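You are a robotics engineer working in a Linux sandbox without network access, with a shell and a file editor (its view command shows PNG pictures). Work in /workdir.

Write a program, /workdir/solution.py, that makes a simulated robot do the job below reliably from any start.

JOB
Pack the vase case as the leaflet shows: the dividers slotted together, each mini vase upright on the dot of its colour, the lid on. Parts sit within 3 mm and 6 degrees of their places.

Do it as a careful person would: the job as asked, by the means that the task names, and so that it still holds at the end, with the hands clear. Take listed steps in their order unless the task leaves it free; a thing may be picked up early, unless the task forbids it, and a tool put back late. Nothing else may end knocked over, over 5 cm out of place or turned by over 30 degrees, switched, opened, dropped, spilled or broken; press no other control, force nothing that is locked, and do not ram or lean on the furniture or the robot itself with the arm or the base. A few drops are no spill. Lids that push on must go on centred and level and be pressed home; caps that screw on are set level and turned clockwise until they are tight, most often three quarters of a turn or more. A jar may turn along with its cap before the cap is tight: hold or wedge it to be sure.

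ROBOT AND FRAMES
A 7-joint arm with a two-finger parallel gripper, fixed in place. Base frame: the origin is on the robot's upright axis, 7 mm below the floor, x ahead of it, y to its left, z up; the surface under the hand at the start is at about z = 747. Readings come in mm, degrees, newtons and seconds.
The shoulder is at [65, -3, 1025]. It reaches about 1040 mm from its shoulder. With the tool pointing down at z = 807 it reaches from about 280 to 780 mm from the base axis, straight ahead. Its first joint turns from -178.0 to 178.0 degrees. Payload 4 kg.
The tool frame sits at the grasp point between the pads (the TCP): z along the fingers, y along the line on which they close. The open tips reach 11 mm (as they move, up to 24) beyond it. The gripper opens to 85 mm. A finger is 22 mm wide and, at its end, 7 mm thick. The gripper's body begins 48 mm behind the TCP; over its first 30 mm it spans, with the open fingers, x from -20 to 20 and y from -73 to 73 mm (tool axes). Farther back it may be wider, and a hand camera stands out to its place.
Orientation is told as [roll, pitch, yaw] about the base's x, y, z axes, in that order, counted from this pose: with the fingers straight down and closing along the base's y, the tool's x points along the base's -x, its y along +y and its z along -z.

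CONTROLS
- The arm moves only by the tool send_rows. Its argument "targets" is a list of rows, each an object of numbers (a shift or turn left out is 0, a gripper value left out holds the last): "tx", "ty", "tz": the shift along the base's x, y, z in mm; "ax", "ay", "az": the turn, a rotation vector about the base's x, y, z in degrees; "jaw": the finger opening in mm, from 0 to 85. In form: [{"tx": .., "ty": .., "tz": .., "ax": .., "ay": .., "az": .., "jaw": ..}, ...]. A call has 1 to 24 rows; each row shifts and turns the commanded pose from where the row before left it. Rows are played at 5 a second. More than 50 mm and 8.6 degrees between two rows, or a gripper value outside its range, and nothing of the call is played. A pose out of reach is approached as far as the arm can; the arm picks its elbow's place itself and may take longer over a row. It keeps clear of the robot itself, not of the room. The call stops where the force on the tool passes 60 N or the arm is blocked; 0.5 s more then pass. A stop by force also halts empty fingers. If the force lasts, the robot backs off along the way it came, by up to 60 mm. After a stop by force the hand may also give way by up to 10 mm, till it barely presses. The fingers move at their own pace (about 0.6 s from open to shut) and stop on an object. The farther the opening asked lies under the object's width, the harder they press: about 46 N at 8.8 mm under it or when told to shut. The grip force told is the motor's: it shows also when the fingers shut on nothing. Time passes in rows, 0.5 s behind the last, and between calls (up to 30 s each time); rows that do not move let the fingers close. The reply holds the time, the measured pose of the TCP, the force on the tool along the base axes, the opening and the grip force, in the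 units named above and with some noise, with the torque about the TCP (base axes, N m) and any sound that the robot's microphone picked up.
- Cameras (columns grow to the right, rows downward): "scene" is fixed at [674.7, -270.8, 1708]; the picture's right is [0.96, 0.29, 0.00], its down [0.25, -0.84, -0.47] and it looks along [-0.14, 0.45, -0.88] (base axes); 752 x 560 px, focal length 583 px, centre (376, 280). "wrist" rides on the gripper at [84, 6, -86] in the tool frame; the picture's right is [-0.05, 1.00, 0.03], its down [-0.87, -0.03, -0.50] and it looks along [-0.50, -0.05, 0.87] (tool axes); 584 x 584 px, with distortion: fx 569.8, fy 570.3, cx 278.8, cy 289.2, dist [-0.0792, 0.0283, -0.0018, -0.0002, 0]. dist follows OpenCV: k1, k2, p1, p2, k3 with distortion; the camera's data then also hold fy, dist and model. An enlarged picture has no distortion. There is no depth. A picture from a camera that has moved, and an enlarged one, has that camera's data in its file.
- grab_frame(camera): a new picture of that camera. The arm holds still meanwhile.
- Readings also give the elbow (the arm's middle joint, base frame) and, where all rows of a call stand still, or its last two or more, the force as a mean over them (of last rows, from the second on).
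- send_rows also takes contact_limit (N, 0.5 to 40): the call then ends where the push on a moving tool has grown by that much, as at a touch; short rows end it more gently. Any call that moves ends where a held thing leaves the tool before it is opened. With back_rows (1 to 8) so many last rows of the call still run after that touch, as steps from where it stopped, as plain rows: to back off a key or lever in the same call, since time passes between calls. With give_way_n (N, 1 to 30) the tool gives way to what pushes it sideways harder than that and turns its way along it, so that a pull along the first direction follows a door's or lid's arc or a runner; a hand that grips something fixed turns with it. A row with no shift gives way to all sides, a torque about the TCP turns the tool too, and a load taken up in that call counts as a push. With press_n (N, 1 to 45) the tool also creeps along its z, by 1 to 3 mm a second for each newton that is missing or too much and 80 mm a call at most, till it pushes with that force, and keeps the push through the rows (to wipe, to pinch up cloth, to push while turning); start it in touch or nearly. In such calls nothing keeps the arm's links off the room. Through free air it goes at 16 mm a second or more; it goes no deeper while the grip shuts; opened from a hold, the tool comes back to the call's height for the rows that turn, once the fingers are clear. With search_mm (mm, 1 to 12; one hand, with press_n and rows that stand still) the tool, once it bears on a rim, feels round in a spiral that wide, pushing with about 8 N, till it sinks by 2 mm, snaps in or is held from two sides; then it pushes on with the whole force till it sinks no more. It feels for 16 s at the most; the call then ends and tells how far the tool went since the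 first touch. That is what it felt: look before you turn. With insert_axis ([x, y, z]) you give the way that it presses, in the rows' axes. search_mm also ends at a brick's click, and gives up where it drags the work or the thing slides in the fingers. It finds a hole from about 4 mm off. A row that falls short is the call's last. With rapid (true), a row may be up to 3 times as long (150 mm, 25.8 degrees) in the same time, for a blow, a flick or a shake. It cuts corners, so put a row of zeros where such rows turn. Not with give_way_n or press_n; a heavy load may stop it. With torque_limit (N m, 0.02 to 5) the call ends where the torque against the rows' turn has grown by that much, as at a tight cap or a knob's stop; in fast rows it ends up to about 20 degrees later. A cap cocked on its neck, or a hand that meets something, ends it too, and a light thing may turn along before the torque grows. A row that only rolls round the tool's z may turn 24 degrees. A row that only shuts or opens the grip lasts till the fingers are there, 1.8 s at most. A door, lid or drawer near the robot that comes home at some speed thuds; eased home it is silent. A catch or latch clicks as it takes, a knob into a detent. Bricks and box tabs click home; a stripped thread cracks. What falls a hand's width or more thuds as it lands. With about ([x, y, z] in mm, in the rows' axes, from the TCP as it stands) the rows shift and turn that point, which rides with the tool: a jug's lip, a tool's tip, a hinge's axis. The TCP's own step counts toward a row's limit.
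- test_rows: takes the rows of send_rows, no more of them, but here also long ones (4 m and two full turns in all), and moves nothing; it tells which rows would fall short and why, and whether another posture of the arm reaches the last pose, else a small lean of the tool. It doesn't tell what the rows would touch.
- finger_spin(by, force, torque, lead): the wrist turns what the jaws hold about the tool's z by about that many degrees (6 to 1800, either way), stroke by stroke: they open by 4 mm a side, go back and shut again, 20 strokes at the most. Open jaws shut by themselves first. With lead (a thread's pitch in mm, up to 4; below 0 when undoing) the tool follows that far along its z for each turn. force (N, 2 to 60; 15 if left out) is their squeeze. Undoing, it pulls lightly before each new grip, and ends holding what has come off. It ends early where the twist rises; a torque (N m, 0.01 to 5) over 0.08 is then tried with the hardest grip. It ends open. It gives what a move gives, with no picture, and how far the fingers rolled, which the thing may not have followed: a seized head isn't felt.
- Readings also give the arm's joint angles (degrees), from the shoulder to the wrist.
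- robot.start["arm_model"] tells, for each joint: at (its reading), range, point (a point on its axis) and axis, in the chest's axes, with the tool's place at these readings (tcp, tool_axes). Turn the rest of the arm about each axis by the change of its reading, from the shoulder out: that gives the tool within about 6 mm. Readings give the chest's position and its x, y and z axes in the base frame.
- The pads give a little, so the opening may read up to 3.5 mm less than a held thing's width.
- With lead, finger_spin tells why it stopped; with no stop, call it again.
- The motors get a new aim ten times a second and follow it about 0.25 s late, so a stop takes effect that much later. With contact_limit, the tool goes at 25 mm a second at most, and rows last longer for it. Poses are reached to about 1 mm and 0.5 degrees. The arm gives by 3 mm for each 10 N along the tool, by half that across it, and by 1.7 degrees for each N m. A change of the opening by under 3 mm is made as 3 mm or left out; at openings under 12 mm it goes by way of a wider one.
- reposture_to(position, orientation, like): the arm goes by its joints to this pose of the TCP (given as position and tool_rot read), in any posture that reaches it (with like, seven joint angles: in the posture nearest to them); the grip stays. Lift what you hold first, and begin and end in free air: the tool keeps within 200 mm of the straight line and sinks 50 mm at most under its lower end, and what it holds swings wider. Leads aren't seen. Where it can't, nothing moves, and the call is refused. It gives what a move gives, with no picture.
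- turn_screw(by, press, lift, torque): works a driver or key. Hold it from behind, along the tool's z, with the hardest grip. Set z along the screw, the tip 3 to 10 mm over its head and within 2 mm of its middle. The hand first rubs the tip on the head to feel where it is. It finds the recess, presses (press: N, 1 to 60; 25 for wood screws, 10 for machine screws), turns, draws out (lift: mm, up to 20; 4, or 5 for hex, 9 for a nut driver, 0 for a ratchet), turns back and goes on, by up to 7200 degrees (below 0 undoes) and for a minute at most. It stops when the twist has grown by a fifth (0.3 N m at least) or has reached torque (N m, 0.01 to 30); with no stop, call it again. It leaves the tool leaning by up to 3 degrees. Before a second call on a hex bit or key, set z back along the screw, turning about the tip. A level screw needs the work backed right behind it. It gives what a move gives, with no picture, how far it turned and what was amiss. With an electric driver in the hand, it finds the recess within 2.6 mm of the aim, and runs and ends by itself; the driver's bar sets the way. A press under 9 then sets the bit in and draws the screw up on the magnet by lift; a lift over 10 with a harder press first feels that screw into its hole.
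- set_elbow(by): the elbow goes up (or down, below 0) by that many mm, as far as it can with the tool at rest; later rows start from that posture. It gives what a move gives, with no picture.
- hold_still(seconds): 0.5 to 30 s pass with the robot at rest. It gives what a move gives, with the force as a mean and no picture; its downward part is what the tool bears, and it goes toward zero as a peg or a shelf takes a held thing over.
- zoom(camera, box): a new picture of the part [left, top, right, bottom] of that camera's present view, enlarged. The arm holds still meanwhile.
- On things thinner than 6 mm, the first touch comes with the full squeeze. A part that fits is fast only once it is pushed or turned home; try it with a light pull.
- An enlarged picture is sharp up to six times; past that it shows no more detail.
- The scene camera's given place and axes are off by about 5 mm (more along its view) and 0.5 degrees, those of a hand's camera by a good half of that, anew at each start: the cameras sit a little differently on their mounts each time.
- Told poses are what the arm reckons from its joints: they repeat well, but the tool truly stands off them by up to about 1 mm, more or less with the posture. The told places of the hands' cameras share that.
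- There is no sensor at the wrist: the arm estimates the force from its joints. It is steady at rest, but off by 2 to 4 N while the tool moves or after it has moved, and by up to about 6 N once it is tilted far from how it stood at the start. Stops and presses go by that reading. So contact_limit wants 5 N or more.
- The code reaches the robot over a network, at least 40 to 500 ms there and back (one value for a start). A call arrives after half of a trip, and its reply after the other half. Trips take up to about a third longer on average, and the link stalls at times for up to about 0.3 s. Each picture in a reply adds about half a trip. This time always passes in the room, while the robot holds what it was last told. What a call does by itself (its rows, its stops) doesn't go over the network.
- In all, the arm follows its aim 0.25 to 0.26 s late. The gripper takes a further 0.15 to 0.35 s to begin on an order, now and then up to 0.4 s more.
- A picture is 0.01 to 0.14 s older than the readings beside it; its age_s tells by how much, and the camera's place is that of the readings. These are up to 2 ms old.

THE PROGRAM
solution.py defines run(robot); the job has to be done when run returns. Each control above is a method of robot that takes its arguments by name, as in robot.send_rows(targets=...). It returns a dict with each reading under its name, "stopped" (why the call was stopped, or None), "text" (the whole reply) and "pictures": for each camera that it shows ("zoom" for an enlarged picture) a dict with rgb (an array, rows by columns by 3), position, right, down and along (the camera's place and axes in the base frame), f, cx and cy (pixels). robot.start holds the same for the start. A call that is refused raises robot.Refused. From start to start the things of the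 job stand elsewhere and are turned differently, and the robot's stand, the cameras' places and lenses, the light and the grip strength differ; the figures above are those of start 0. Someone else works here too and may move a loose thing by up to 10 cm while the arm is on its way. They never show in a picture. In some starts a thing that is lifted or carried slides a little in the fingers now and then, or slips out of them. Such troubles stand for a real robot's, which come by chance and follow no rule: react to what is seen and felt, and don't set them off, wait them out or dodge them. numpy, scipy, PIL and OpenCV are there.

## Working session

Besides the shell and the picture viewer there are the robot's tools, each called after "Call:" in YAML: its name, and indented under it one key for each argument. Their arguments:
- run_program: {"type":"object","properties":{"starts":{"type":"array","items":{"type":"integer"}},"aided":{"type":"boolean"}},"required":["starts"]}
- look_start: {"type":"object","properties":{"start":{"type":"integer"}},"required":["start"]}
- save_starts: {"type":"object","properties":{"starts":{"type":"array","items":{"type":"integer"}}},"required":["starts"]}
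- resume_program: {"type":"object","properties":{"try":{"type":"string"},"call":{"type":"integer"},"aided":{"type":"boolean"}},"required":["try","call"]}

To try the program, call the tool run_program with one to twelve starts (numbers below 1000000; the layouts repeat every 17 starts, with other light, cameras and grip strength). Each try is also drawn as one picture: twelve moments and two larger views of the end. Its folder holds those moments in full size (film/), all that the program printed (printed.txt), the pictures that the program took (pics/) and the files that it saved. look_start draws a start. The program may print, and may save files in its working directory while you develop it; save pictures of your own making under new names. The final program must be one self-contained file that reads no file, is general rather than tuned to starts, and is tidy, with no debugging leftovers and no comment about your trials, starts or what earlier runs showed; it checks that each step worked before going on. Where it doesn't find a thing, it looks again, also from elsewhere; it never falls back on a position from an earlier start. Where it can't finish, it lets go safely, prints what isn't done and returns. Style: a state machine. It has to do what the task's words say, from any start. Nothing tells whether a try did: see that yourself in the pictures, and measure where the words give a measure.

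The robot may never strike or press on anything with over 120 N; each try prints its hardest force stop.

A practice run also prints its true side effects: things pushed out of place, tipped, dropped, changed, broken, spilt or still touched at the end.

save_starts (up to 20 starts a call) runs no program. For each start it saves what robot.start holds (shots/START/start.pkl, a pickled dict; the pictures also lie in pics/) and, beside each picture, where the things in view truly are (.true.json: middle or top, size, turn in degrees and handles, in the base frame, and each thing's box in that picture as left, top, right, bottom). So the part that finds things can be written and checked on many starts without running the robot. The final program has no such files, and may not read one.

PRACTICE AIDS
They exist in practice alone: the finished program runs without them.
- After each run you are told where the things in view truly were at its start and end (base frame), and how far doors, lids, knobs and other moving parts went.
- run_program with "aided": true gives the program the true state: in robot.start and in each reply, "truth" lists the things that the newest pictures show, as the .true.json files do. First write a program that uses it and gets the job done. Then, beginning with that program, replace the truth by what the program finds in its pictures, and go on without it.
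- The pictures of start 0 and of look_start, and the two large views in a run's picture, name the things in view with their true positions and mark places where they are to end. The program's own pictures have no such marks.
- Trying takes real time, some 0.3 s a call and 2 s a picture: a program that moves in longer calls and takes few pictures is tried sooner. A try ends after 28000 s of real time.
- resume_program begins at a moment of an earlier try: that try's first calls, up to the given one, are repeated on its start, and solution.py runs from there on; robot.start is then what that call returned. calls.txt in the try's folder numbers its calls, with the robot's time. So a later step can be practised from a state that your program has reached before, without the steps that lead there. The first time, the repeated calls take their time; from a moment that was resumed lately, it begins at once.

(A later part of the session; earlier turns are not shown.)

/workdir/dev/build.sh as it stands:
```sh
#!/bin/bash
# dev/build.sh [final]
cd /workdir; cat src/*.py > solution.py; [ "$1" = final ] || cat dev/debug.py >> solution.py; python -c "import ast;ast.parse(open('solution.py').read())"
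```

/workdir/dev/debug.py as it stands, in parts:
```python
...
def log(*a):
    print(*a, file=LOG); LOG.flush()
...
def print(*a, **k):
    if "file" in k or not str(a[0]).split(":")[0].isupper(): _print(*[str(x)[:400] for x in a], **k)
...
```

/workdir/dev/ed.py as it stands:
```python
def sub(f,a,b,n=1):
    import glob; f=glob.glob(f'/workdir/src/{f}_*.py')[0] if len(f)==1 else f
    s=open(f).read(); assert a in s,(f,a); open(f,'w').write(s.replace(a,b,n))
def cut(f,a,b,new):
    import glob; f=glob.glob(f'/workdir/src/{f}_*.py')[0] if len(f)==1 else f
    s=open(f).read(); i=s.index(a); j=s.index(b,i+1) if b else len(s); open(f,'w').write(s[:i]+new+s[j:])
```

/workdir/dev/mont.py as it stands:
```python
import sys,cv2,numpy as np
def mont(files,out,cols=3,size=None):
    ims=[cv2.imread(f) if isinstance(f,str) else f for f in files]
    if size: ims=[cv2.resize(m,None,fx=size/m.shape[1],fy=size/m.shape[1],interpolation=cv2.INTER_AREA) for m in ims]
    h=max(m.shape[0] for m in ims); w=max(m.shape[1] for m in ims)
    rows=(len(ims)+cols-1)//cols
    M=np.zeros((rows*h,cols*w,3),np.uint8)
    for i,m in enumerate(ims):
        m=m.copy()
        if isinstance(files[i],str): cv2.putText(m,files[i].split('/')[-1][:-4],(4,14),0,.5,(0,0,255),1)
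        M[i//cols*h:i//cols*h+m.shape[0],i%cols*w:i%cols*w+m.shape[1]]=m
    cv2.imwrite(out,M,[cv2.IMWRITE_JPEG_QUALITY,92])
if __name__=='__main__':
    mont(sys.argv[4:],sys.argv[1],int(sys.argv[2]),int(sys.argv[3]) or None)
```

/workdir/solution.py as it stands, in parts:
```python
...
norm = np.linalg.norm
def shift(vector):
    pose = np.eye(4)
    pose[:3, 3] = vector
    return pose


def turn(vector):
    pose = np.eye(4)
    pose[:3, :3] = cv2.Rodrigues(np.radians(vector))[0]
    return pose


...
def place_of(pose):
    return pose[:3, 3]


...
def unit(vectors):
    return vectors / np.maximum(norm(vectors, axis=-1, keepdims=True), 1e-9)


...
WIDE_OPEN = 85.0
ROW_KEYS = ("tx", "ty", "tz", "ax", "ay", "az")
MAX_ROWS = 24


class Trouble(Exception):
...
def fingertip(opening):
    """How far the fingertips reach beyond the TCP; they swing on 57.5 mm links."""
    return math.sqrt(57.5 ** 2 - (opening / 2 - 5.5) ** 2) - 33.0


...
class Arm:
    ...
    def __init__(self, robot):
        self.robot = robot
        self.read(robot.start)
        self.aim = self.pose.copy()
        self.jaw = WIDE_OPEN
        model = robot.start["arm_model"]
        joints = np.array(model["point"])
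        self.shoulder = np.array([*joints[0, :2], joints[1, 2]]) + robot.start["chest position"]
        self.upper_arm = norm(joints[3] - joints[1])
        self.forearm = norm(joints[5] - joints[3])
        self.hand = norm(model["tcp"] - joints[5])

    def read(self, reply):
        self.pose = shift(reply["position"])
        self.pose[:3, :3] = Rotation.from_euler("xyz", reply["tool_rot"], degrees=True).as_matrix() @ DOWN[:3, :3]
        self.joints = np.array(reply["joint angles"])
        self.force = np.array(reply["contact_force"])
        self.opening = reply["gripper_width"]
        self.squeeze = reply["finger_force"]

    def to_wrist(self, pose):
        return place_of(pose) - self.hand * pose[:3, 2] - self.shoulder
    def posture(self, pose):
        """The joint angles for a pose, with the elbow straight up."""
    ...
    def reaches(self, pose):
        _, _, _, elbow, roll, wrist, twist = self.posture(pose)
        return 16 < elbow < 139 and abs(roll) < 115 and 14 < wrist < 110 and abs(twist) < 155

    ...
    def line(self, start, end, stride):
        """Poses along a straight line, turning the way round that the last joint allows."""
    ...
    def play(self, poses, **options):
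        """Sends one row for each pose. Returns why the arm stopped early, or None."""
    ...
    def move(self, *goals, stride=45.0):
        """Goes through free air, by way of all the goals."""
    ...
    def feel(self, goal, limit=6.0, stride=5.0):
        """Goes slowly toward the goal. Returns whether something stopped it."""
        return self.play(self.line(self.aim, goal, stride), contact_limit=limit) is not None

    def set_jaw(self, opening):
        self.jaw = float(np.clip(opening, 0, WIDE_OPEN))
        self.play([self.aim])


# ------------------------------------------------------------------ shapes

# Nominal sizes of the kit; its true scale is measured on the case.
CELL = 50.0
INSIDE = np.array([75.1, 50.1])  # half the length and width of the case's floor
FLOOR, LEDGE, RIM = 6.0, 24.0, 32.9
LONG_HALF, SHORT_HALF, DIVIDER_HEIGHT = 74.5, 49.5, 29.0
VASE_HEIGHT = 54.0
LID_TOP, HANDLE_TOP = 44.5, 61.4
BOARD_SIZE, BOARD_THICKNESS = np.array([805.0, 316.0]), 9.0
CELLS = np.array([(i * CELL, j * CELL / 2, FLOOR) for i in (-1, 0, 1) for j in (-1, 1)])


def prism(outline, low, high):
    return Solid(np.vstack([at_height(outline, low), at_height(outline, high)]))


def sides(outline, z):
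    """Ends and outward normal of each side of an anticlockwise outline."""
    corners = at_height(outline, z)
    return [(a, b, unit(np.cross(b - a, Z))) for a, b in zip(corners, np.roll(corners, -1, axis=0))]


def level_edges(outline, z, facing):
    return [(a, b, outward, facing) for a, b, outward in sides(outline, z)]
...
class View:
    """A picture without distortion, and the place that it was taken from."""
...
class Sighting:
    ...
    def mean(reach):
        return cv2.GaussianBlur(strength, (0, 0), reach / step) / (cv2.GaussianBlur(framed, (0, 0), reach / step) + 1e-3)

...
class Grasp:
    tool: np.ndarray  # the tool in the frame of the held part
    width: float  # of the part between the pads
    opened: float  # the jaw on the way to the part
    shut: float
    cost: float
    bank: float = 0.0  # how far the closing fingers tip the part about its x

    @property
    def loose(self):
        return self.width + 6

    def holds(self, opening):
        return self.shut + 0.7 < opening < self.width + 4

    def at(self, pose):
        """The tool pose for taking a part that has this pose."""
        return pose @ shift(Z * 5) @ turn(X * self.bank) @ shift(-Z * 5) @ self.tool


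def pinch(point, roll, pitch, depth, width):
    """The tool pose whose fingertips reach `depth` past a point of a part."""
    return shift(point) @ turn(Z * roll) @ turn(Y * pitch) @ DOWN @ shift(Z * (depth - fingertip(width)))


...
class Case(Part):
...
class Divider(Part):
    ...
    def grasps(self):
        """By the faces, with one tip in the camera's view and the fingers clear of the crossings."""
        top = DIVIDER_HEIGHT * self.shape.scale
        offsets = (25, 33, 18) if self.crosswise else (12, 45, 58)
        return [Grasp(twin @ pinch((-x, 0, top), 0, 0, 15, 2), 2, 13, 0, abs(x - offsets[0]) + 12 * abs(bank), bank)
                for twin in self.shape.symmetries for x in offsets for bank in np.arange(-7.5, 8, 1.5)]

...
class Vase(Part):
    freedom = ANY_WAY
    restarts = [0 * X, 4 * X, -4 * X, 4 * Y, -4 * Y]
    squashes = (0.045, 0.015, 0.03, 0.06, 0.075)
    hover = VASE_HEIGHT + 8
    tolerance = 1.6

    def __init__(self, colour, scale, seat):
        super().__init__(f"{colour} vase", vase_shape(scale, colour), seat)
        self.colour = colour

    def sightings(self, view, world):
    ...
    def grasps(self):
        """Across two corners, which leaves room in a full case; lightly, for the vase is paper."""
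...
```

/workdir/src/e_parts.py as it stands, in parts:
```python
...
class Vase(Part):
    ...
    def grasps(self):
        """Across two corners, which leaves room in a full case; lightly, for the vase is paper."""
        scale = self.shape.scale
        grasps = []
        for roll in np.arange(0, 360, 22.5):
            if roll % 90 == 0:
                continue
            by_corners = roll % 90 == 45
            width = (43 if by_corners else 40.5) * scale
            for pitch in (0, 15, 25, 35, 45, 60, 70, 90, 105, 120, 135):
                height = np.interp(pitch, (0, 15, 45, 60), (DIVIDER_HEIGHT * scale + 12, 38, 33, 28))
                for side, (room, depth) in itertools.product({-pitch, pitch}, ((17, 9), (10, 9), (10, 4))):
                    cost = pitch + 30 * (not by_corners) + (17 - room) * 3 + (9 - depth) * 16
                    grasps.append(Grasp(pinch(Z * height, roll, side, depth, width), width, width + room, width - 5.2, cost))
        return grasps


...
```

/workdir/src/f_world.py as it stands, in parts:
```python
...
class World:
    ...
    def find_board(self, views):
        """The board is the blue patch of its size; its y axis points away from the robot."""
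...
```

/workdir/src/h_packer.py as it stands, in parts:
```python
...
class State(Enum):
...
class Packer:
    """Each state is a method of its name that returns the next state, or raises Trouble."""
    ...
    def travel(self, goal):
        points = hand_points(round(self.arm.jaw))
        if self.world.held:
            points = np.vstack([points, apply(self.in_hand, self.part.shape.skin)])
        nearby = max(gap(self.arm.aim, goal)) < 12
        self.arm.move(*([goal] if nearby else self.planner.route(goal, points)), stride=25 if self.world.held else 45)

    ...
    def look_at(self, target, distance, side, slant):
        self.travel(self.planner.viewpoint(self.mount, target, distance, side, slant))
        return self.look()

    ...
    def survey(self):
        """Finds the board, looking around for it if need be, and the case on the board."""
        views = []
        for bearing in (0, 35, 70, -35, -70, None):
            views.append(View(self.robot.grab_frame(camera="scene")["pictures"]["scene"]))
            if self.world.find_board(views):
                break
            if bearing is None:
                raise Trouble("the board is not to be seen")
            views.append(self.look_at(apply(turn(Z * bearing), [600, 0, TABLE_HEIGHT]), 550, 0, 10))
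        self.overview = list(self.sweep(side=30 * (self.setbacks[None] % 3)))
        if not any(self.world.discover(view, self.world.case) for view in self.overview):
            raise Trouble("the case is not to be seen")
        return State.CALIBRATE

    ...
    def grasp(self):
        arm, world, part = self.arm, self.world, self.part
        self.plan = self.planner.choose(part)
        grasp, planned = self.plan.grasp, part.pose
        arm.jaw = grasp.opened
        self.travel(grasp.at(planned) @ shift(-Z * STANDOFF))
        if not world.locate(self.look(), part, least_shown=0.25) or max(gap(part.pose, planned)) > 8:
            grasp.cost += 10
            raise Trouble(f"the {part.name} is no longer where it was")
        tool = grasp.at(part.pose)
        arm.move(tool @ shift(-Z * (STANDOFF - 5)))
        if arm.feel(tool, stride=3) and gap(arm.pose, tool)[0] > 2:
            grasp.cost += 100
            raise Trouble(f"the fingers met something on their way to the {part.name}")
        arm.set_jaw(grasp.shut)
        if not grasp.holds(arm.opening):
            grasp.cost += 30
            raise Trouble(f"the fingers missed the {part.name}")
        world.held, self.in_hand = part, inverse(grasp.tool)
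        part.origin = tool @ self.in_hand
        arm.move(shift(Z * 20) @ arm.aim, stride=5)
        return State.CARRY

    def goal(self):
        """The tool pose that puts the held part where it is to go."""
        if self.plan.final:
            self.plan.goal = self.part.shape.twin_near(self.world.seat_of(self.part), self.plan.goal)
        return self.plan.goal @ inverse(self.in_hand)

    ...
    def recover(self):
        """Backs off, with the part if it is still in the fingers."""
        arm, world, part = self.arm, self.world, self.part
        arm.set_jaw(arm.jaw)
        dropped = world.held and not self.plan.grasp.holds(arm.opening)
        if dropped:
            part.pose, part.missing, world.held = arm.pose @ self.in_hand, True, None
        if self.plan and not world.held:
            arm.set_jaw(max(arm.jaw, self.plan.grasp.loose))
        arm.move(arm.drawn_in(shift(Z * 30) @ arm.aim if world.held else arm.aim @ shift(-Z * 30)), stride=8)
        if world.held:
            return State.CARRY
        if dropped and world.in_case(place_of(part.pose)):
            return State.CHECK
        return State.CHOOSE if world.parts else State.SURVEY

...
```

```bash
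cd /workdir/runs; for r in 016_start13 017_start13 018_start8; do echo $r; sed -n '/^def \(run\|trials\)/,$p' $r/solution.py | tail -14 | cut -c1-170; python - <<E
import collections,re
D=collections.defaultdict(list)
for l in open('$r/o.txt'):
    if ':' in l: a,b=l.split(':',1); D[a].append(b.strip())
    else: print(l.strip())
for k,v in D.items(): print(k,len(v),' | '.join(v)[:330])
E
done
```

```text
016_start13
    for arm,w in stations(robot):
        print('VASE',round(w,1),file=OUT)
        try:
            for name,f in todo:
                print(name,end=': ',file=OUT); f(robot,w); print(file=OUT,flush=True)
            return
        except Cracked: pass
def trials():
    for i in range(14):
        for name,steps in (('one1.5',[-1.5]),('one2.5',[-2.5]),('two1.5',[1.6,-1.5]),('two2.5',[.7,-2.5]),('far2.5',[4,-2.5]),('one3.5',[-3.5])):
            def f(robot,w,steps=steps):
                for s in steps[:-1]: robot.send_rows(targets=[dict(jaw=w+s)])
                go(robot,[w+steps[-1]]); robot.send_rows(targets=[dict(jaw=60)])
            yield name,f
VASE 43.4
VASE 43.4
one1.5 14 42.0/9 | 42.8/4 | 43.2/3 | 43.2/2 | 42.4/0 | 42.0/0 | 42.4/0 | 41.6/0 | 42.0/0 | 42.4/0 | 42.0/0 | 42.4/0 | 42.0/0 | 42.0/0
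one2.5 14 42.4/7 | 41.6/11 | 41.6/10 | 42.4/7 | 41.6/1 | 41.2/1 | 41.6/0 | 41.2/2 | 41.2/1 | 41.6/0 | 41.2/1 | 41.2/2 | 41.6/0 | 41.2/1
two1.5 14 42.0/8 | 42.0/10 | 42.0/8 | 43.2/0 | 42.4/0 | 42.0/0 | 42.4/0 | 41.6/0 | 42.0/0 | 42.4/0 | 42.0/0 | 41.6/0 | 42.4/0 | 42.0/0
two2.5 14 41.6/11 | 42.4/7 | 41.6/10 | 41.6/1 | 41.6/0 | 41.2/2 | 41.6/0 | 41.2/2 | 41.2/0 | 41.6/0 | 41.2/1 | 41.2/2 | 41.6/0 | 41.2/1
far2.5 14 42.0/9 | 41.6/11 | 42.4/6 | 41.6/1 | 41.6/0 | 41.2/1 | 41.6/0 | 41.2/1 | 41.6/1 | 41.2/1 | 41.2/1 | 41.2/1 | 41.6/1 | 41.2/1
one3.5 14 42.0/9 | 41.2/13 | 40.4/0!S | 41.2/2 | 40.8/4 | 40.8/2 | 41.2/2 | 40.8/3 | 40.8/2 | 40.8/4 | 41.2/2 | 40.8/3 | 40.8/4 | 40.8/2
017_start13
    def ramp(w,i): go(robot,np.arange(w+4,w-3,-.5),.3); opn(w)
    def spin(w,i):
        r=robot.finger_spin(by=6*(-1)**i,force=6)
        print(r['gripper_width'],r.get('heard') or '',repr(r['text'][-150:]) if i==0 else '',end=' ',file=OUT)
        if r.get('heard'): raise Cracked
    def early(w,i):
        t=robot.send_rows(targets=[dict(jaw=w+8+i%4*10,tz=3)])['t']
        r=go(robot,[w-3],-3); print(f"{r['t']-t:.1f}s",end=' ',file=OUT); r=go(robot,[w-3]); opn(w)
    def hold(w,i): go(robot,[w-3]*3)
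    for (arm,w),(f,n) in zip(stations(robot),((light,60),(ramp,30),(spin,20),(early,24),(hold,30))):
        try:
            for i in range(n): print(f.__name__,end=': ',file=OUT); f(w,i); print(file=OUT,flush=True)
        except Cracked: print(file=OUT)
        except robot.Refused as e: print(e,file=OUT)


light 60 43.6/1 | 43.2/3 | 43.6/2 | 43.6/1 | 43.6/1 | 43.6/2 | 43.2/3 | 43.2/2 | 43.6/2 | 43.6/1 | 43.6/1 | 43.2/3 | 44.0/0 | 43.6/2 | 43.6/2 | 43.2/3 | 43.6/1 | 43.2/2 | 43.6/1 | 43.6/2 | 43.6/1 | 43.6/1 | 43.2/2 | 43.6/2 | 43.6/2 | 43.6/1 | 43.6/1 | 43.2/3 | 44.0/1 | 43.2/2 | 43.6/1 | 43.6/2 | 43.6/1 | 43.6/1 | 43.2/2 | 43.6/2 | 43.6/2
ramp 23 42.8/4 | 42.8/12S | 41.6/12 | 41.6/10 | 42.8/4 | 49.6/2S | 41.2/12 | 41.6/9 | 42.8/4 | 41.6/9 | 42.8/4 | 41.6/10 | 41.6/11 | 42.8/4 | 41.6/10 | 41.6/11 | 41.6/11 | 41.6/9 | 41.6/10 | 42.8/5 | 42.8/12S | 42.8/5 | 41.6/0!S
spin 1 29.1 crack '263.0]\nchest position: [0.1, -0.1, 1024.6]\nchest axes: [[1.0, 0.0, 0.0], [0.0, 1.0, 0.0], [0.0, 0.0, 1.0]]\nheard: crack\nfingers rolled: 6.0\nstrokes: 1'
early 2 42.0/8 1.5s 42.0/7 | 38.8/53 1.5s 40.4/0!S
hold 30 41.6/11 | 41.6/11 | 41.6/10 | 41.6/11 | 41.6/11 | 41.6/11 | 41.6/10 | 41.6/11 | 41.6/11 | 41.6/10 | 41.6/11 | 41.6/11 | 41.6/10 | 41.6/10 | 41.6/10 | 41.6/11 | 41.6/10 | 41.6/11 | 41.6/11 | 41.6/11 | 41.6/10 | 41.6/10 | 41.6/10 | 41.6/11 | 41.6/11 | 41.6/10 | 41.6/11 | 41.6/10 | 41.6/11 | 41.6/10
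018_start8
                print(name,end=': ',file=OUT); f(robot,w); print(file=OUT,flush=True)
            return
        except Cracked: pass
def run(robot):
    def opn(w): robot.send_rows(targets=[dict(jaw=w+17)])
    def deep(w,i): go(robot,[w-5.2]*2); opn(w)
    def mid(w,i): go(robot,[w-3.2]*2); opn(w)
    def shallow(w,i): go(robot,[w-1.7]*2); opn(w)
    def light(w,i): go(robot,[w+1-.35*(i%8)]); opn(w-12)
    for (arm,w),(f,n) in zip(stations(robot),((deep,50),(mid,50),(shallow,40),(light,24))):
        print('w',round(w,1),file=OUT)
        try:
            for i in range(n): print(f.__name__,end=': ',file=OUT); f(w,i); print(file=OUT,flush=True)
        except Cracked: print(file=OUT)
w 41.6
w 41.6
w 41.6
deep 50 39.7/16 | 39.7/16 | 39.7/16 | 39.7/15 | 39.7/16 | 39.7/15 | 39.7/16 | 39.7/16 | 39.7/16 | 39.7/15 | 39.7/16 | 39.7/15 | 39.7/16 | 39.7/16 | 39.7/16 | 39.7/16 | 39.7/16 | 39.7/16 | 39.7/15 | 39.7/16 | 39.7/16 | 39.7/16 | 39.7/16 | 39.7/16 | 39.7/16 | 39.7/16 | 39.7/16 | 39.7/15 | 39.7/15 | 39.7/15 | 39.7/15 | 39.7/16 | 39.7/15 | 
mid 50 40.3/9 | 40.3/8 | 40.6/8 | 40.6/8 | 40.6/8 | 40.6/8 | 40.6/8 | 40.6/8 | 40.6/8 | 40.6/8 | 40.6/7 | 40.6/8 | 40.6/7 | 40.6/8 | 40.6/8 | 40.6/7 | 40.6/7 | 40.6/8 | 40.6/8 | 40.6/8 | 40.6/8 | 40.6/8 | 40.6/7 | 40.6/8 | 40.6/7 | 40.6/8 | 40.6/8 | 40.6/8 | 40.6/8 | 40.6/8 | 40.6/8 | 40.6/8 | 40.6/7 | 40.6/8 | 40.6/8 | 40.6/8 | 40.6/8
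shallow 40 40.3/10 | 41.6/3 | 41.3/5 | 41.6/3 | 41.3/5 | 40.3/10 | 40.3/9 | 40.3/10 | 41.3/4 | 40.3/9 | 40.3/8 | 40.3/10 | 40.3/9 | 40.3/10 | 41.3/4 | 40.3/10 | 40.3/8 | 40.3/9 | 40.3/9 | 40.3/9 | 40.3/10 | 41.3/4 | 41.3/5 | 40.3/10 | 41.3/4 | 40.3/9 | 40.3/9 | 40.3/9 | 40.3/9 | 40.3/10 | 41.3/3 | 40.3/8 | 40.3/9 | 40.3/10 | 40.3/10 | 40.3
```

```bash
cd /workdir/dev && python - <<'E'
from ed import *
sub('b','''        self.play([self.aim])
''','''        self.play([self.aim])

    def measure_strength(self):
        self.set_jaw(0)
        self.strength, self.jaw = self.squeeze, WIDE_OPEN

    def close_lightly(self, width):
        """Shuts a little farther each time, till the pads just press. Short strokes are not exact, so each is long."""
        for opening in np.arange(width + 2.2, width - 4, -0.3):
            self.set_jaw(opening + 5)
            self.set_jaw(opening)
            if self.squeeze > LIGHT_SQUEEZE and self.steady_squeeze() > LIGHT_SQUEEZE:
                return

    def steady_squeeze(self):
        readings = []
        for _ in range(3):
            self.set_jaw(self.jaw)
            readings.append(self.squeeze)
        return np.mean(readings)

    def holds(self, width):
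        """Whether a thing of about this width is between the pads."""
        if self.opening > self.jaw + 0.7:
            return self.opening < width + 4
        return self.jaw > 0 and self.steady_squeeze() > LIGHT_SQUEEZE / 2
''')
sub('b','''MAX_ROWS = 24
''','''MAX_ROWS = 24
LIGHT_SQUEEZE = 1.9
''')
sub('b','''        self.jaw = WIDE_OPEN
        model''','''        self.jaw = WIDE_OPEN
        self.strength = None  # of the full grip
        model''')
sub('e','''    def holds(self, opening):
        return self.shut + 0.7 < opening < self.width + 4

''','')
sub('e','''tip the part about its x
''','''tip the part about its x
    bears: float = math.inf  # a gripper stronger than this has to close lightly
''')
sub('e','''                    grasps.append(Grasp(pinch(Z * height, roll, side, depth, width), width, width + room, width - 5.2, cost))''','''                    tool = pinch(Z * height, roll, side, depth, width)
                    grasps.append(Grasp(tool, width, width + room, width - 5.2, cost, bears=65))''')
sub('e','squashes = (0.045, 0.015,','squashes = (0.045, 0, 0.015,')
sub('h','''        arm.set_jaw(grasp.shut)
        if not grasp.holds(arm.opening):''','''        if arm.strength > grasp.bears:
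            arm.close_lightly(grasp.width)
        else:
            arm.set_jaw(grasp.shut)
        if not arm.holds(grasp.width):''')
sub('h','not self.plan.grasp.holds(arm.opening)','not arm.holds(self.plan.grasp.width)')
sub('h','''        views = []
        for bearing''','''        self.arm.measure_strength()
        views = []
        for bearing''')
E
cat > g2.py <<'E'

import pickle
OUT=open('o.txt','w')
def say(*a): print(*a,file=OUT,flush=True)
def run(robot):
    np.set_printoptions(suppress=True,precision=1)
    P=Packer(robot); arm=P.arm; T=robot.start['truth']; c=[t for t in T if t['name']=='vase case'][0]; k=c['size'][0]/171.5; level=c['foot_top_z'][0]
    W=P.world; W.level=level; W.case=Case(k); W.find_board([View(robot.start['pictures']['scene'])])
    arm.measure_strength(); say('F',arm.strength,k)
    others=[np.array(t['centre']) for t in T if 'board' not in t['name']]
    room=ndimage.distance_transform_edt(W.bare)*5; room[norm(W.grid[...,:2],axis=-1)>700]=0; spot=W.grid.reshape(-1,3)[room.argmax()]; say(spot,room.max())
    t=[t for t in T if 'divider' in t['name'] and t['size'][0]<120][0]; say(t)
    pose=shift([*t['centre'][:2],t['foot_top_z'][0]])@turn(Z*t['yaw'])
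    best=lambda c:min((p for p in c if arm.reaches(p)),key=lambda p:abs(arm.posture(p)[6]))
    tool=best([pose@pinch((0,0,29*k),r,0,15,2) for r in (0,180)])
    arm.jaw=13; arm.move(shift(Z*70)@tool); arm.move(tool,stride=8); arm.set_jaw(0); arm.move(shift(Z*70)@tool,stride=8)
    over=shift((spot-place_of(pose))*[1,1,0]+Z*70)@tool@turn(X*15); arm.move(over); arm.set_jaw(40); arm.set_jaw(40)
    def see():
        r=robot.grab_frame(camera='wrist'); ts=[t for t in r['truth'] if 'divider' in t['name']]
        t=min(ts,key=lambda t:norm(np.array(t['centre'])-spot)); say(t); return t
    t=see()
    flat=shift([*t['centre'][:2],level])@turn(Z*t['yaw']); w=29*k
    tool=best([flat@turn(Z*r)@pinch((-20,0,0),0,0,0,w) for r in (0,180)])
    arm.jaw=w+8; arm.move(shift(Z*30)@tool); see(); say('feel',arm.feel(shift(-Z*4)@tool,stride=1.5),arm.pose[2,3]-tool[2,3],arm.force,fingertip(w)-fingertip(w+8))
    tool=shift(Z*(arm.pose[2,3]-tool[2,3]+.9))@tool; arm.play([tool,tool])
    def lift(name):
        say(name,arm.jaw,arm.opening,arm.squeeze,arm.force); r=arm.play(arm.line(tool,shift(Z*25)@tool,4)); say(r,arm.opening,arm.squeeze); see(); arm.play(arm.line(arm.aim,tool,4)); arm.set_jaw(w+6)
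    arm.close_lightly(w); lift('light')
    for d in (1.5,3,6,12):
        r=robot.send_rows(targets=[dict(jaw=w-d)]); arm.jaw=w-d; arm.read(r); say(r.get('heard'),r['stopped']); lift(d)
        if r.get('heard'): break
    arm.move(shift(Z*70)@tool)
E
cat ../src/*.py g2.py > ../solution.py
```

```text
(no output)
```

Call:
run_program:
  starts: [0,13]
  aided: true

```text
start 0: the program ran to its end; ended at 111 s after 80 calls; force stops 0; side effects: case cross0 was dropped, not set down; picture: runs/019_start0/film.png
truly, at the start (base frame, mm): vase case middle [475.0, 169.0, 772.0], turned -155.0 degrees; long divider middle [606.0, 319.0, 770.0], turned 131.0 degrees; short divider middle [444.0, 452.0, 770.0], turned 117.0 degrees; short divider middle [495.0, 483.0, 770.0], turned 146.0 degrees; red mini vase middle [715.0, 19.0, 783.0], turned -30.0 degrees; orange mini vase middle [775.0, 183.0, 783.0], turned -117.0 degrees; yellow mini vase middle [601.0, -50.0, 783.0], turned 179.0 degrees; green mini vase middle [612.0, 54.0, 783.0], turned -64.0 degrees; blue mini vase middle [822.0, 112.0, 783.0], turned 175.0 degrees; purple mini vase middle [604.0, 125.0, 783.0], turned -69.0 degrees; clear case lid middle [287.0, 450.0, 787.0], turned 124.0 degrees; blue project board middle [545.0, 268.0, 756.0], turned -51.0 degrees
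truly, at the end (base frame, mm): vase case middle [475.0, 169.0, 772.0], turned -155.0 degrees; long divider middle [606.0, 319.0, 770.0], turned 131.0 degrees; short divider middle [468.0, 367.0, 757.0], turned 115.0 degrees; short divider middle [495.0, 483.0, 770.0], turned 146.0 degrees; red mini vase middle [715.0, 19.0, 783.0], turned -30.0 degrees; orange mini vase middle [775.0, 183.0, 783.0], turned -117.0 degrees; yellow mini vase middle [601.0, -50.0, 783.0], turned 179.0 degrees; green mini vase middle [612.0, 54.0, 783.0], turned -64.0 degrees; blue mini vase middle [822.0, 112.0, 783.0], turned 175.0 degrees; purple mini vase middle [604.0, 125.0, 783.0], turned -69.0 degrees; clear case lid middle [287.0, 450.0, 787.0], turned 124.0 degrees; blue project board middle [545.0, 268.0, 756.0], turned -51.0 degrees; vase case leaflet middle [787.0, 478.0, 880.0], turned -37.0 degrees

start 13: the program ran to its end; ended at 102 s after 65 calls; force stops 0; side effects: none; picture: runs/019_start13/film.png
truly, at the start (base frame, mm): vase case middle [329.0, 328.0, 774.0], turned 84.0 degrees; long divider middle [446.0, 484.0, 772.0], turned 141.0 degrees; short divider middle [280.0, 604.0, 772.0], turned 140.0 degrees; short divider middle [294.0, 633.0, 772.0], turned 158.0 degrees; red mini vase middle [670.0, 376.0, 785.0], turned 111.0 degrees; orange mini vase middle [246.0, 454.0, 785.0], turned 139.0 degrees; yellow mini vase middle [532.0, 257.0, 785.0], turned -7.0 degrees; green mini vase middle [664.0, 104.0, 785.0], turned -40.0 degrees; blue mini vase middle [569.0, 84.0, 785.0], turned 87.0 degrees; purple mini vase middle [644.0, 204.0, 785.0], turned -117.0 degrees; clear case lid middle [128.0, 504.0, 789.0], turned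 65.0 degrees; blue project board middle [404.0, 419.0, 757.0], turned -40.0 degrees
truly, at the end (base frame, mm): vase case middle [329.0, 328.0, 774.0], turned 84.0 degrees; long divider middle [446.0, 484.0, 772.0], turned 141.0 degrees; short divider middle [531.0, 320.0, 759.0], turned 128.0 degrees; short divider middle [294.0, 633.0, 772.0], turned 158.0 degrees; red mini vase middle [670.0, 376.0, 785.0], turned 111.0 degrees; orange mini vase middle [246.0, 454.0, 785.0], turned 139.0 degrees; yellow mini vase middle [531.0, 257.0, 785.0], turned -8.0 degrees; green mini vase middle [664.0, 104.0, 785.0], turned -40.0 degrees; blue mini vase middle [569.0, 84.0, 785.0], turned 87.0 degrees; purple mini vase middle [644.0, 204.0, 785.0], turned -117.0 degrees; clear case lid middle [128.0, 504.0, 789.0], turned 65.0 degrees; blue project board middle [404.0, 419.0, 757.0], turned -40.0 degrees; vase case leaflet middle [531.0, 699.0, 881.0], turned -44.0 degrees
```

```bash
cd /workdir/runs; for s in 0 13; do cat 019_start$s/o.txt | sed "s/'name': 'short divider', //; s/, 'box.*//" | cut -c1-170; done; cd ../dev; python - <<'E'
from mont import mont
import cv2,glob
mont([cv2.imread(f) for s in (0,13) for f in sorted(glob.glob(f'/workdir/runs/019_start{s}/pics/*wrist.png'))[:4] if '/000' not in f][:6],'/workdir/v/a.jpg',3,450)
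E
```

```text
F 37.3 0.9970845481049563
[460. 365. 756.] 100.4987562112089
{'centre': [444.0, 452.0, 770.0], 'size': [99.0, 2.0, 29.0], 'yaw': 117.0, 'tilt': 0, 'foot_top_z': [756.0, 785.0]}
{'centre': [465.0, 366.0, 757.0], 'size': [99.0, 2.0, 29.0], 'yaw': 117.0, 'tilt': 90, 'foot_top_z': [756.0, 758.0]}
{'centre': [465.0, 366.0, 757.0], 'size': [99.0, 2.0, 29.0], 'yaw': 117.0, 'tilt': 90, 'foot_top_z': [756.0, 758.0]}
feel True -0.7979677968243095 [ 0.3  2.1 -0.1] 0.7770133398631529
light 25.115451895043716 24.8 0.4 [ 0.5  1.2 -1.6]
None 24.8 0.1
{'centre': [468.0, 368.0, 757.0], 'size': [99.0, 2.0, 29.0], 'yaw': 116.0, 'tilt': 90, 'foot_top_z': [756.0, 758.0]}
None None
1.5 27.41545189504373 28.0 0.9 [2.2 2.9 2.3]
None 27.6 0.0
{'centre': [466.0, 367.0, 757.0], 'size': [99.0, 2.0, 29.0], 'yaw': 117.0, 'tilt': 90, 'foot_top_z': [756.0, 758.0]}
None None
3 25.91545189504373 25.6 0.3 [1.7 1.1 1.9]
None 25.6 0.1
{'centre': [467.0, 367.0, 757.0], 'size': [99.0, 2.0, 29.0], 'yaw': 116.0, 'tilt': 90, 'foot_top_z': [756.0, 758.0]}
None None
6 22.91545189504373 22.8 0.1 [ 1.4  2.2 -1.1]
None 22.8 0.1
{'centre': [467.0, 367.0, 757.0], 'size': [99.0, 2.0, 29.0], 'yaw': 116.0, 'tilt': 90, 'foot_top_z': [756.0, 758.0]}
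None None
12 16.91545189504373 16.8 0.1 [ 1.2  1.3 -0.2]
None 16.8 0.0
{'centre': [468.0, 367.0, 757.0], 'size': [99.0, 2.0, 29.0], 'yaw': 115.0, 'tilt': 90, 'foot_top_z': [756.0, 758.0]}
F 72.4 1.0087463556851313
[560. 355. 758.] 85.58621384311846
{'centre': [280.0, 604.0, 772.0], 'size': [100.0, 2.0, 29.0], 'yaw': 140.0, 'tilt': 0, 'foot_top_z': [758.0, 787.0]}
{'centre': [543.0, 334.0, 759.0], 'size': [100.0, 2.0, 29.0], 'yaw': 140.0, 'tilt': 90, 'foot_top_z': [758.0, 759.0]}
{'centre': [543.0, 334.0, 759.0], 'size': [100.0, 2.0, 29.0], 'yaw': 140.0, 'tilt': 90, 'foot_top_z': [758.0, 759.0]}
feel True -1.7710411856834298 [-2.1 -1.1  2.5] 0.7894679669260896
light 28.1536443148688 28.8 4.0 [-2.5 -0.6  1.9]
None 28.8 4.3
{'centre': [542.0, 334.0, 783.0], 'size': [100.0, 2.0, 29.0], 'yaw': 140.0, 'tilt': 90, 'foot_top_z': [782.0, 784.0]}
None None
1.5 27.753644314868808 29.1 7.6 [-1.  -0.2  1.3]
None 29.1 8.0
{'centre': [542.0, 333.0, 784.0], 'size': [100.0, 2.0, 29.0], 'yaw': 140.0, 'tilt': 90, 'foot_top_z': [783.0, 785.0]}
None None
3 26.253644314868808 28.8 15.2 [-0.6  1.2  3. ]
None 28.8 15.8
{'centre': [542.0, 333.0, 784.0], 'size': [100.0, 2.0, 29.0], 'yaw': 140.0, 'tilt': 90, 'foot_top_z': [783.0, 785.0]}
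None None
6 23.253644314868808 28.8 54.5 [-0.4  1.8  2. ]
None 28.8 54.2
{'centre': [542.0, 333.0, 784.0], 'size': [100.0, 2.0, 29.0], 'yaw': 140.0, 'tilt': 90, 'foot_top_z': [783.0, 785.0]}
None stopped in row 1: the held thing left the tool; the commanded pose is now the measured one
12 17.253644314868808 16.8 0.1 [-1.2  0.9  0.9]
None 16.8 0.1
{'centre': [531.0, 320.0, 759.0], 'size': [100.0, 2.0, 29.0], 'yaw': 128.0, 'tilt': 90, 'foot_top_z': [758.0, 759.0]}
```

View /workdir/v/a.jpg

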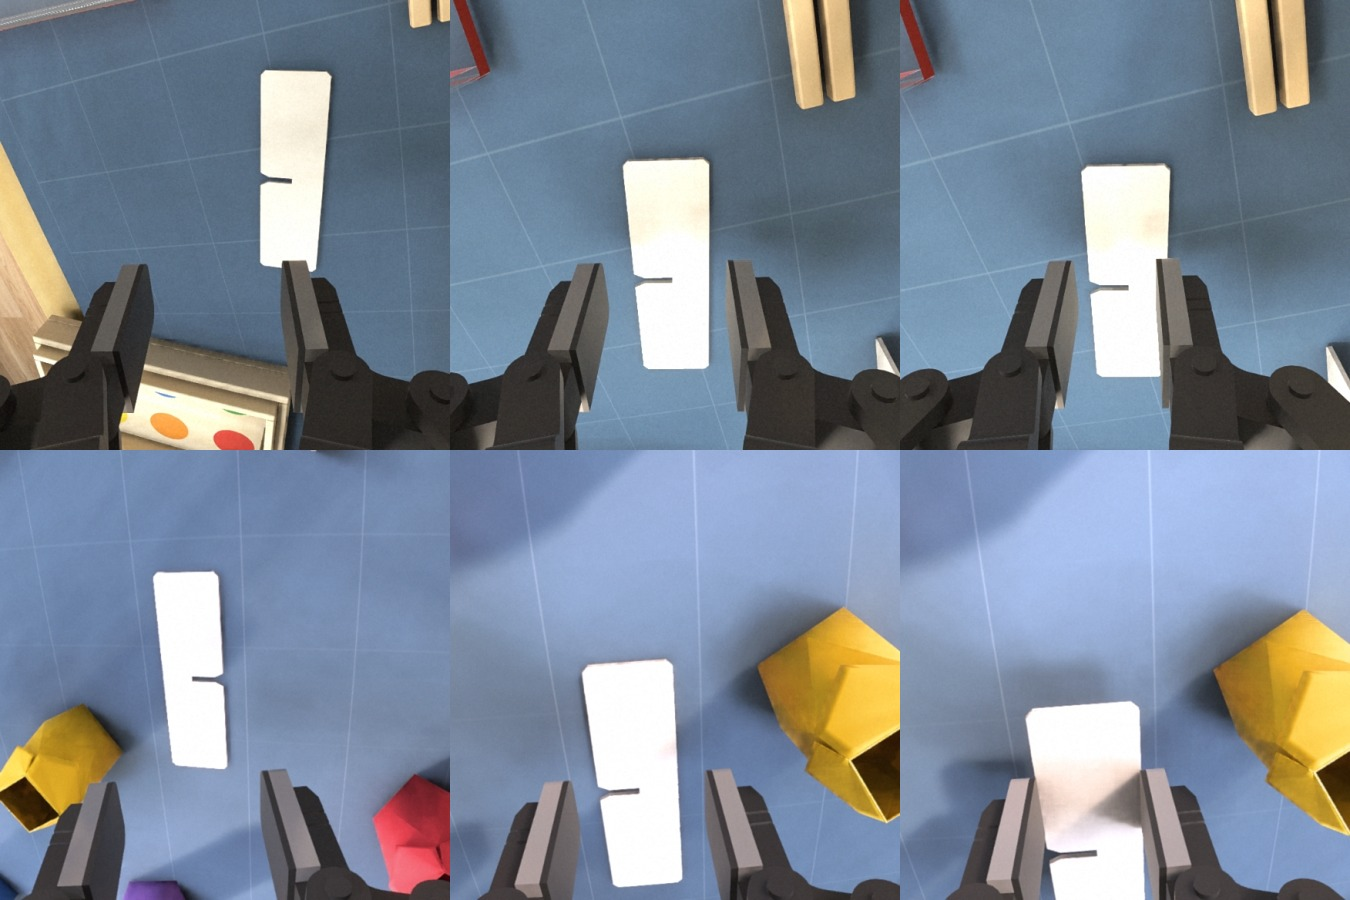

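```bash
cd /workdir/dev && python - <<'E'
from ed import *
cut('b','    def measure_strength','    def close_lightly','')
sub('h','''        self.arm.measure_strength()
''','')
sub('b','''        self.strength = None  # of the full grip
''','')
sub('b','''        self.robot = robot
        self.read(robot.start)''','''        self.robot = robot
        self.strength = 0.0  # the hardest grip so far
        self.read(robot.start)''')
sub('b','''        self.squeeze = reply["finger_force"]
''','''        self.squeeze = reply["finger_force"]
        self.strength = max(self.strength, self.squeeze)
''')
E
cat > x1.py <<'E'

class Packer(Packer):
    def carry(self):
        part,arm,W=self.part,self.arm,self.world
        if not hasattr(self,'rng'): self.rng=np.random.default_rng(int(abs(W.case.pose[0,3])*1000)); self.mode=self.rng.random()<.5
        rng=self.rng
        if self.mode and not part.crosswise: return super().carry()
        over=self.mode or not part.crosswise
        if over: tool=shift([*rng.uniform(-35,35,2),part.hover+rng.choice([0,35])])@self.goal()
        elif 'first' in part.name: tool=shift([*rng.uniform(-15,15,2),50])@arm.aim
        else:
            d=unit((place_of(arm.aim)-place_of(W.case.pose))*[1,1,0]); tool=shift((place_of(W.case.pose)+d*rng.uniform(75,110)-place_of(self.plan.goal))*[1,1,0]+Z*72)@self.goal()
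        self.travel(tool@turn(rng.normal(0,1.5,3))); arm.set_jaw(20); spot=place_of(arm.pose@self.in_hand)*[1,1,0]+Z*(W.level+15); W.held=None; part.missing=True; part.packed=True
        log('DROP',part.name,len(self.robot.calls),spot)
        self.look_at(spot,400,0,20)
        for side,slant in ((-90,25),(0,0),(0,35),(90,25)): self.look_at(spot,280,side,slant)
        return State.DONE if 'second' in part.name else State.CHOOSE
E
./build.sh; cat x1.py >> ../solution.py
```

```text
(no output)
```

Call:
run_program:
  starts: [102,105,106,108,111,113]
  aided: true

```text
start 102: the program ran to its end; ended at 199 s after 88 calls; force stops 0; side effects: case cross0 was dropped, not set down; picture: runs/020_start102/film.png
truly, at the start (base frame, mm): vase case middle [475.0, 169.0, 772.0], turned -155.0 degrees; long divider middle [606.0, 319.0, 770.0], turned 131.0 degrees; short divider middle [444.0, 452.0, 770.0], turned 117.0 degrees; short divider middle [495.0, 483.0, 770.0], turned 146.0 degrees; red mini vase middle [715.0, 19.0, 783.0], turned -30.0 degrees; orange mini vase middle [775.0, 183.0, 783.0], turned -117.0 degrees; yellow mini vase middle [601.0, -50.0, 783.0], turned 179.0 degrees; green mini vase middle [612.0, 54.0, 783.0], turned -64.0 degrees; blue mini vase middle [822.0, 112.0, 783.0], turned 175.0 degrees; purple mini vase middle [604.0, 125.0, 783.0], turned -69.0 degrees; clear case lid middle [287.0, 450.0, 787.0], turned 124.0 degrees; blue project board middle [545.0, 268.0, 756.0], turned -51.0 degrees
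truly, at the end (base frame, mm): vase case middle [475.0, 169.0, 772.0], turned -155.0 degrees; long divider middle [458.0, 156.0, 791.0], turned -153.0 degrees; short divider middle [437.0, 441.0, 757.0], turned 117.0 degrees; short divider middle [480.0, 251.0, 794.0], turned 114.0 degrees; red mini vase middle [715.0, 19.0, 783.0], turned -30.0 degrees; orange mini vase middle [775.0, 183.0, 783.0], turned -117.0 degrees; yellow mini vase middle [601.0, -50.0, 783.0], turned 179.0 degrees; green mini vase middle [612.0, 54.0, 783.0], turned -64.0 degrees; blue mini vase middle [822.0, 112.0, 783.0], turned 175.0 degrees; purple mini vase middle [604.0, 125.0, 783.0], turned -69.0 degrees; clear case lid middle [287.0, 450.0, 787.0], turned 124.0 degrees; blue project board middle [545.0, 268.0, 756.0], turned -51.0 degrees; vase case leaflet middle [787.0, 478.0, 880.0], turned -37.0 degrees

start 105: the program ran to its end; ended at 170 s after 89 calls; force stops 0; side effects: none; picture: runs/020_start105/film.png
truly, at the start (base frame, mm): vase case middle [435.0, 126.0, 764.0], turned 135.0 degrees; long divider middle [640.0, 266.0, 763.0], turned 130.0 degrees; short divider middle [486.0, 382.0, 763.0], turned 129.0 degrees; short divider middle [534.0, 395.0, 763.0], turned 131.0 degrees; red mini vase middle [733.0, 63.0, 775.0], turned 172.0 degrees; orange mini vase middle [695.0, -4.0, 775.0], turned -107.0 degrees; yellow mini vase middle [504.0, 33.0, 775.0], turned 5.0 degrees; green mini vase middle [835.0, 15.0, 775.0], turned -124.0 degrees; blue mini vase middle [691.0, -190.0, 775.0], turned -99.0 degrees; purple mini vase middle [750.0, 156.0, 775.0], turned -41.0 degrees; clear case lid middle [347.0, 369.0, 779.0], turned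 -4.0 degrees; blue project board middle [569.0, 180.0, 748.0], turned -51.0 degrees
truly, at the end (base frame, mm): vase case middle [436.0, 126.0, 764.0], turned 135.0 degrees; long divider middle [436.0, 126.0, 768.0], turned 135.0 degrees; short divider middle [468.0, 142.0, 796.0], turned -136.0 degrees; short divider middle [408.0, 115.0, 796.0], turned -136.0 degrees; red mini vase middle [733.0, 63.0, 775.0], turned 172.0 degrees; orange mini vase middle [695.0, -4.0, 775.0], turned -107.0 degrees; yellow mini vase middle [504.0, 33.0, 775.0], turned 5.0 degrees; green mini vase middle [835.0, 15.0, 775.0], turned -124.0 degrees; blue mini vase middle [691.0, -190.0, 775.0], turned -99.0 degrees; purple mini vase middle [750.0, 156.0, 775.0], turned -41.0 degrees; clear case lid middle [347.0, 369.0, 779.0], turned -4.0 degrees; blue project board middle [569.0, 180.0, 748.0], turned -51.0 degrees; vase case leaflet middle [868.0, 309.0, 872.0], turned -53.0 degrees

start 106: the program ran to its end; ended at 197 s after 91 calls; force stops 0; side effects: none; picture: runs/020_start106/film.png
truly, at the start (base frame, mm): vase case middle [430.0, 271.0, 764.0], turned 63.0 degrees; long divider middle [556.0, 378.0, 762.0], turned 136.0 degrees; short divider middle [353.0, 496.0, 762.0], turned 126.0 degrees; short divider middle [434.0, 550.0, 762.0], turned 145.0 degrees; red mini vase middle [706.0, 270.0, 775.0], turned -72.0 degrees; orange mini vase middle [581.0, 111.0, 775.0], turned -39.0 degrees; yellow mini vase middle [764.0, 234.0, 775.0], turned -136.0 degrees; green mini vase middle [616.0, 211.0, 775.0], turned 85.0 degrees; blue mini vase middle [660.0, -73.0, 775.0], turned 16.0 degrees; purple mini vase middle [733.0,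 40.0, 775.0], turned -97.0 degrees; clear case lid middle [188.0, 459.0, 779.0], turned -154.0 degrees; blue project board middle [488.0, 307.0, 747.0], turned -44.0 degrees
truly, at the end (base frame, mm): vase case middle [430.0, 271.0, 764.0], turned 63.0 degrees; long divider middle [430.0, 271.0, 768.0], turned -117.0 degrees; short divider middle [476.0, 299.0, 796.0], turned -28.0 degrees; short divider middle [429.0, 237.0, 797.0], turned -29.0 degrees; red mini vase middle [706.0, 270.0, 775.0], turned -72.0 degrees; orange mini vase middle [581.0, 111.0, 775.0], turned -39.0 degrees; yellow mini vase middle [764.0, 234.0, 775.0], turned -136.0 degrees; green mini vase middle [616.0, 211.0, 775.0], turned 85.0 degrees; blue mini vase middle [660.0, -73.0, 775.0], turned 16.0 degrees; purple mini vase middle [733.0, 40.0, 775.0], turned -97.0 degrees; clear case lid middle [188.0, 459.0, 779.0], turned -154.0 degrees; blue project board middle [488.0, 307.0, 747.0], turned -44.0 degrees; vase case leaflet middle [640.0, 594.0, 871.0], turned -51.0 degrees

start 108: the program ran to its end; ended at 177 s after 89 calls; force stops 0; side effects: none; picture: runs/020_start108/film.png
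truly, at the start (base frame, mm): vase case middle [521.0, 270.0, 770.0], turned 145.0 degrees; long divider middle [529.0, 438.0, 768.0], turned 143.0 degrees; short divider middle [371.0, 542.0, 768.0], turned 140.0 degrees; short divider middle [408.0, 569.0, 768.0], turned 149.0 degrees; red mini vase middle [709.0, 331.0, 781.0], turned -152.0 degrees; orange mini vase middle [694.0, -9.0, 781.0], turned 14.0 degrees; yellow mini vase middle [682.0, 80.0, 781.0], turned -100.0 degrees; green mini vase middle [577.0, 111.0, 781.0], turned 155.0 degrees; blue mini vase middle [753.0, 243.0, 781.0], turned -91.0 degrees; purple mini vase middle [416.0, 221.0, 781.0], turned 125.0 degrees; clear case lid middle [297.0, 438.0, 785.0], turned -15.0 degrees; blue project board middle [494.0, 358.0, 753.0], turned -40.0 degrees
truly, at the end (base frame, mm): vase case middle [520.0, 270.0, 770.0], turned 145.0 degrees; long divider middle [521.0, 270.0, 774.0], turned 145.0 degrees; short divider middle [476.0, 310.0, 803.0], turned 53.0 degrees; short divider middle [555.0, 230.0, 802.0], turned -124.0 degrees; red mini vase middle [709.0, 331.0, 781.0], turned -152.0 degrees; orange mini vase middle [694.0, -9.0, 781.0], turned 14.0 degrees; yellow mini vase middle [682.0, 80.0, 781.0], turned -100.0 degrees; green mini vase middle [577.0, 111.0, 781.0], turned 155.0 degrees; blue mini vase middle [753.0, 243.0, 781.0], turned -91.0 degrees; purple mini vase middle [416.0, 221.0, 781.0], turned 125.0 degrees; clear case lid middle [297.0, 438.0, 785.0], turned -15.0 degrees; blue project board middle [494.0, 358.0, 753.0], turned -40.0 degrees; vase case leaflet middle [684.0, 616.0, 878.0], turned -49.0 degrees

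start 111: the program ran to its end; ended at 195 s after 90 calls; force stops 0; side effects: none; picture: runs/020_start111/film.png
truly, at the start (base frame, mm): vase case middle [470.0, 264.0, 776.0], turned -131.0 degrees; long divider middle [605.0, 354.0, 774.0], turned 132.0 degrees; short divider middle [449.0, 503.0, 774.0], turned 130.0 degrees; short divider middle [489.0, 517.0, 774.0], turned 142.0 degrees; red mini vase middle [628.0, 145.0, 787.0], turned -21.0 degrees; orange mini vase middle [734.0, -47.0, 787.0], turned 121.0 degrees; yellow mini vase middle [601.0, -9.0, 787.0], turned 150.0 degrees; green mini vase middle [641.0, 77.0, 787.0], turned -7.0 degrees; blue mini vase middle [795.0, 113.0, 787.0], turned 100.0 degrees; purple mini vase middle [712.0, 301.0, 787.0], turned 20.0 degrees; clear case lid middle [333.0, 376.0, 791.0], turned -97.0 degrees; blue project board middle [540.0, 295.0, 758.0], turned -50.0 degrees
truly, at the end (base frame, mm): vase case middle [470.0, 264.0, 776.0], turned -131.0 degrees; long divider middle [500.0, 289.0, 798.0], turned -135.0 degrees; short divider middle [449.0, 503.0, 774.0], turned 130.0 degrees; short divider middle [507.0, 371.0, 760.0], turned 138.0 degrees; red mini vase middle [628.0, 145.0, 787.0], turned -21.0 degrees; orange mini vase middle [734.0, -47.0, 787.0], turned 121.0 degrees; yellow mini vase middle [601.0, -9.0, 787.0], turned 150.0 degrees; green mini vase middle [641.0, 77.0, 787.0], turned -7.0 degrees; blue mini vase middle [795.0, 113.0, 787.0], turned 100.0 degrees; purple mini vase middle [712.0, 301.0, 787.0], turned 20.0 degrees; clear case lid middle [333.0, 376.0, 791.0], turned -97.0 degrees; blue project board middle [540.0, 295.0, 758.0], turned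 -50.0 degrees; vase case leaflet middle [842.0, 433.0, 883.0], turned -59.0 degrees

start 113: the program ran to its end; ended at 251 s after 131 calls; force stops 0; side effects: case cross1 was dropped, not set down; picture: runs/020_start113/film.png
truly, at the start (base frame, mm): vase case middle [487.0, 191.0, 768.0], turned 39.0 degrees; long divider middle [609.0, 300.0, 766.0], turned 129.0 degrees; short divider middle [446.0, 417.0, 766.0], turned 131.0 degrees; short divider middle [495.0, 454.0, 766.0], turned 127.0 degrees; red mini vase middle [838.0, 19.0, 778.0], turned -12.0 degrees; orange mini vase middle [801.0, 118.0, 778.0], turned -17.0 degrees; yellow mini vase middle [565.0, 53.0, 778.0], turned -19.0 degrees; green mini vase middle [735.0, -62.0, 778.0], turned -156.0 degrees; blue mini vase middle [700.0, 218.0, 778.0], turned -84.0 degrees; purple mini vase middle [627.0, 19.0, 778.0], turned 93.0 degrees; clear case lid middle [266.0, 422.0, 782.0], turned 131.0 degrees; blue project board middle [537.0, 241.0, 752.0], turned -51.0 degrees
truly, at the end (base frame, mm): vase case middle [561.0, 184.0, 768.0], turned 40.0 degrees; long divider middle [575.0, 209.0, 787.0], turned -141.0 degrees; short divider middle [516.0, 260.0, 783.0], turned -49.0 degrees; short divider middle [508.0, 454.0, 773.0], turned 126.0 degrees; red mini vase middle [838.0, 19.0, 778.0], turned -12.0 degrees; orange mini vase middle [800.0, 118.0, 778.0], turned -17.0 degrees; yellow mini vase middle [564.0, 53.0, 778.0], turned -19.0 degrees; green mini vase middle [735.0, -63.0, 778.0], turned -156.0 degrees; blue mini vase middle [700.0, 218.0, 778.0], turned -85.0 degrees; purple mini vase middle [627.0, 19.0, 778.0], turned 93.0 degrees; clear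 case lid middle [266.0, 422.0, 782.0], turned 131.0 degrees; blue project board middle [537.0, 241.0, 752.0], turned -51.0 degrees; vase case leaflet middle [729.0, 473.0, 876.0], turned -44.0 degrees
```

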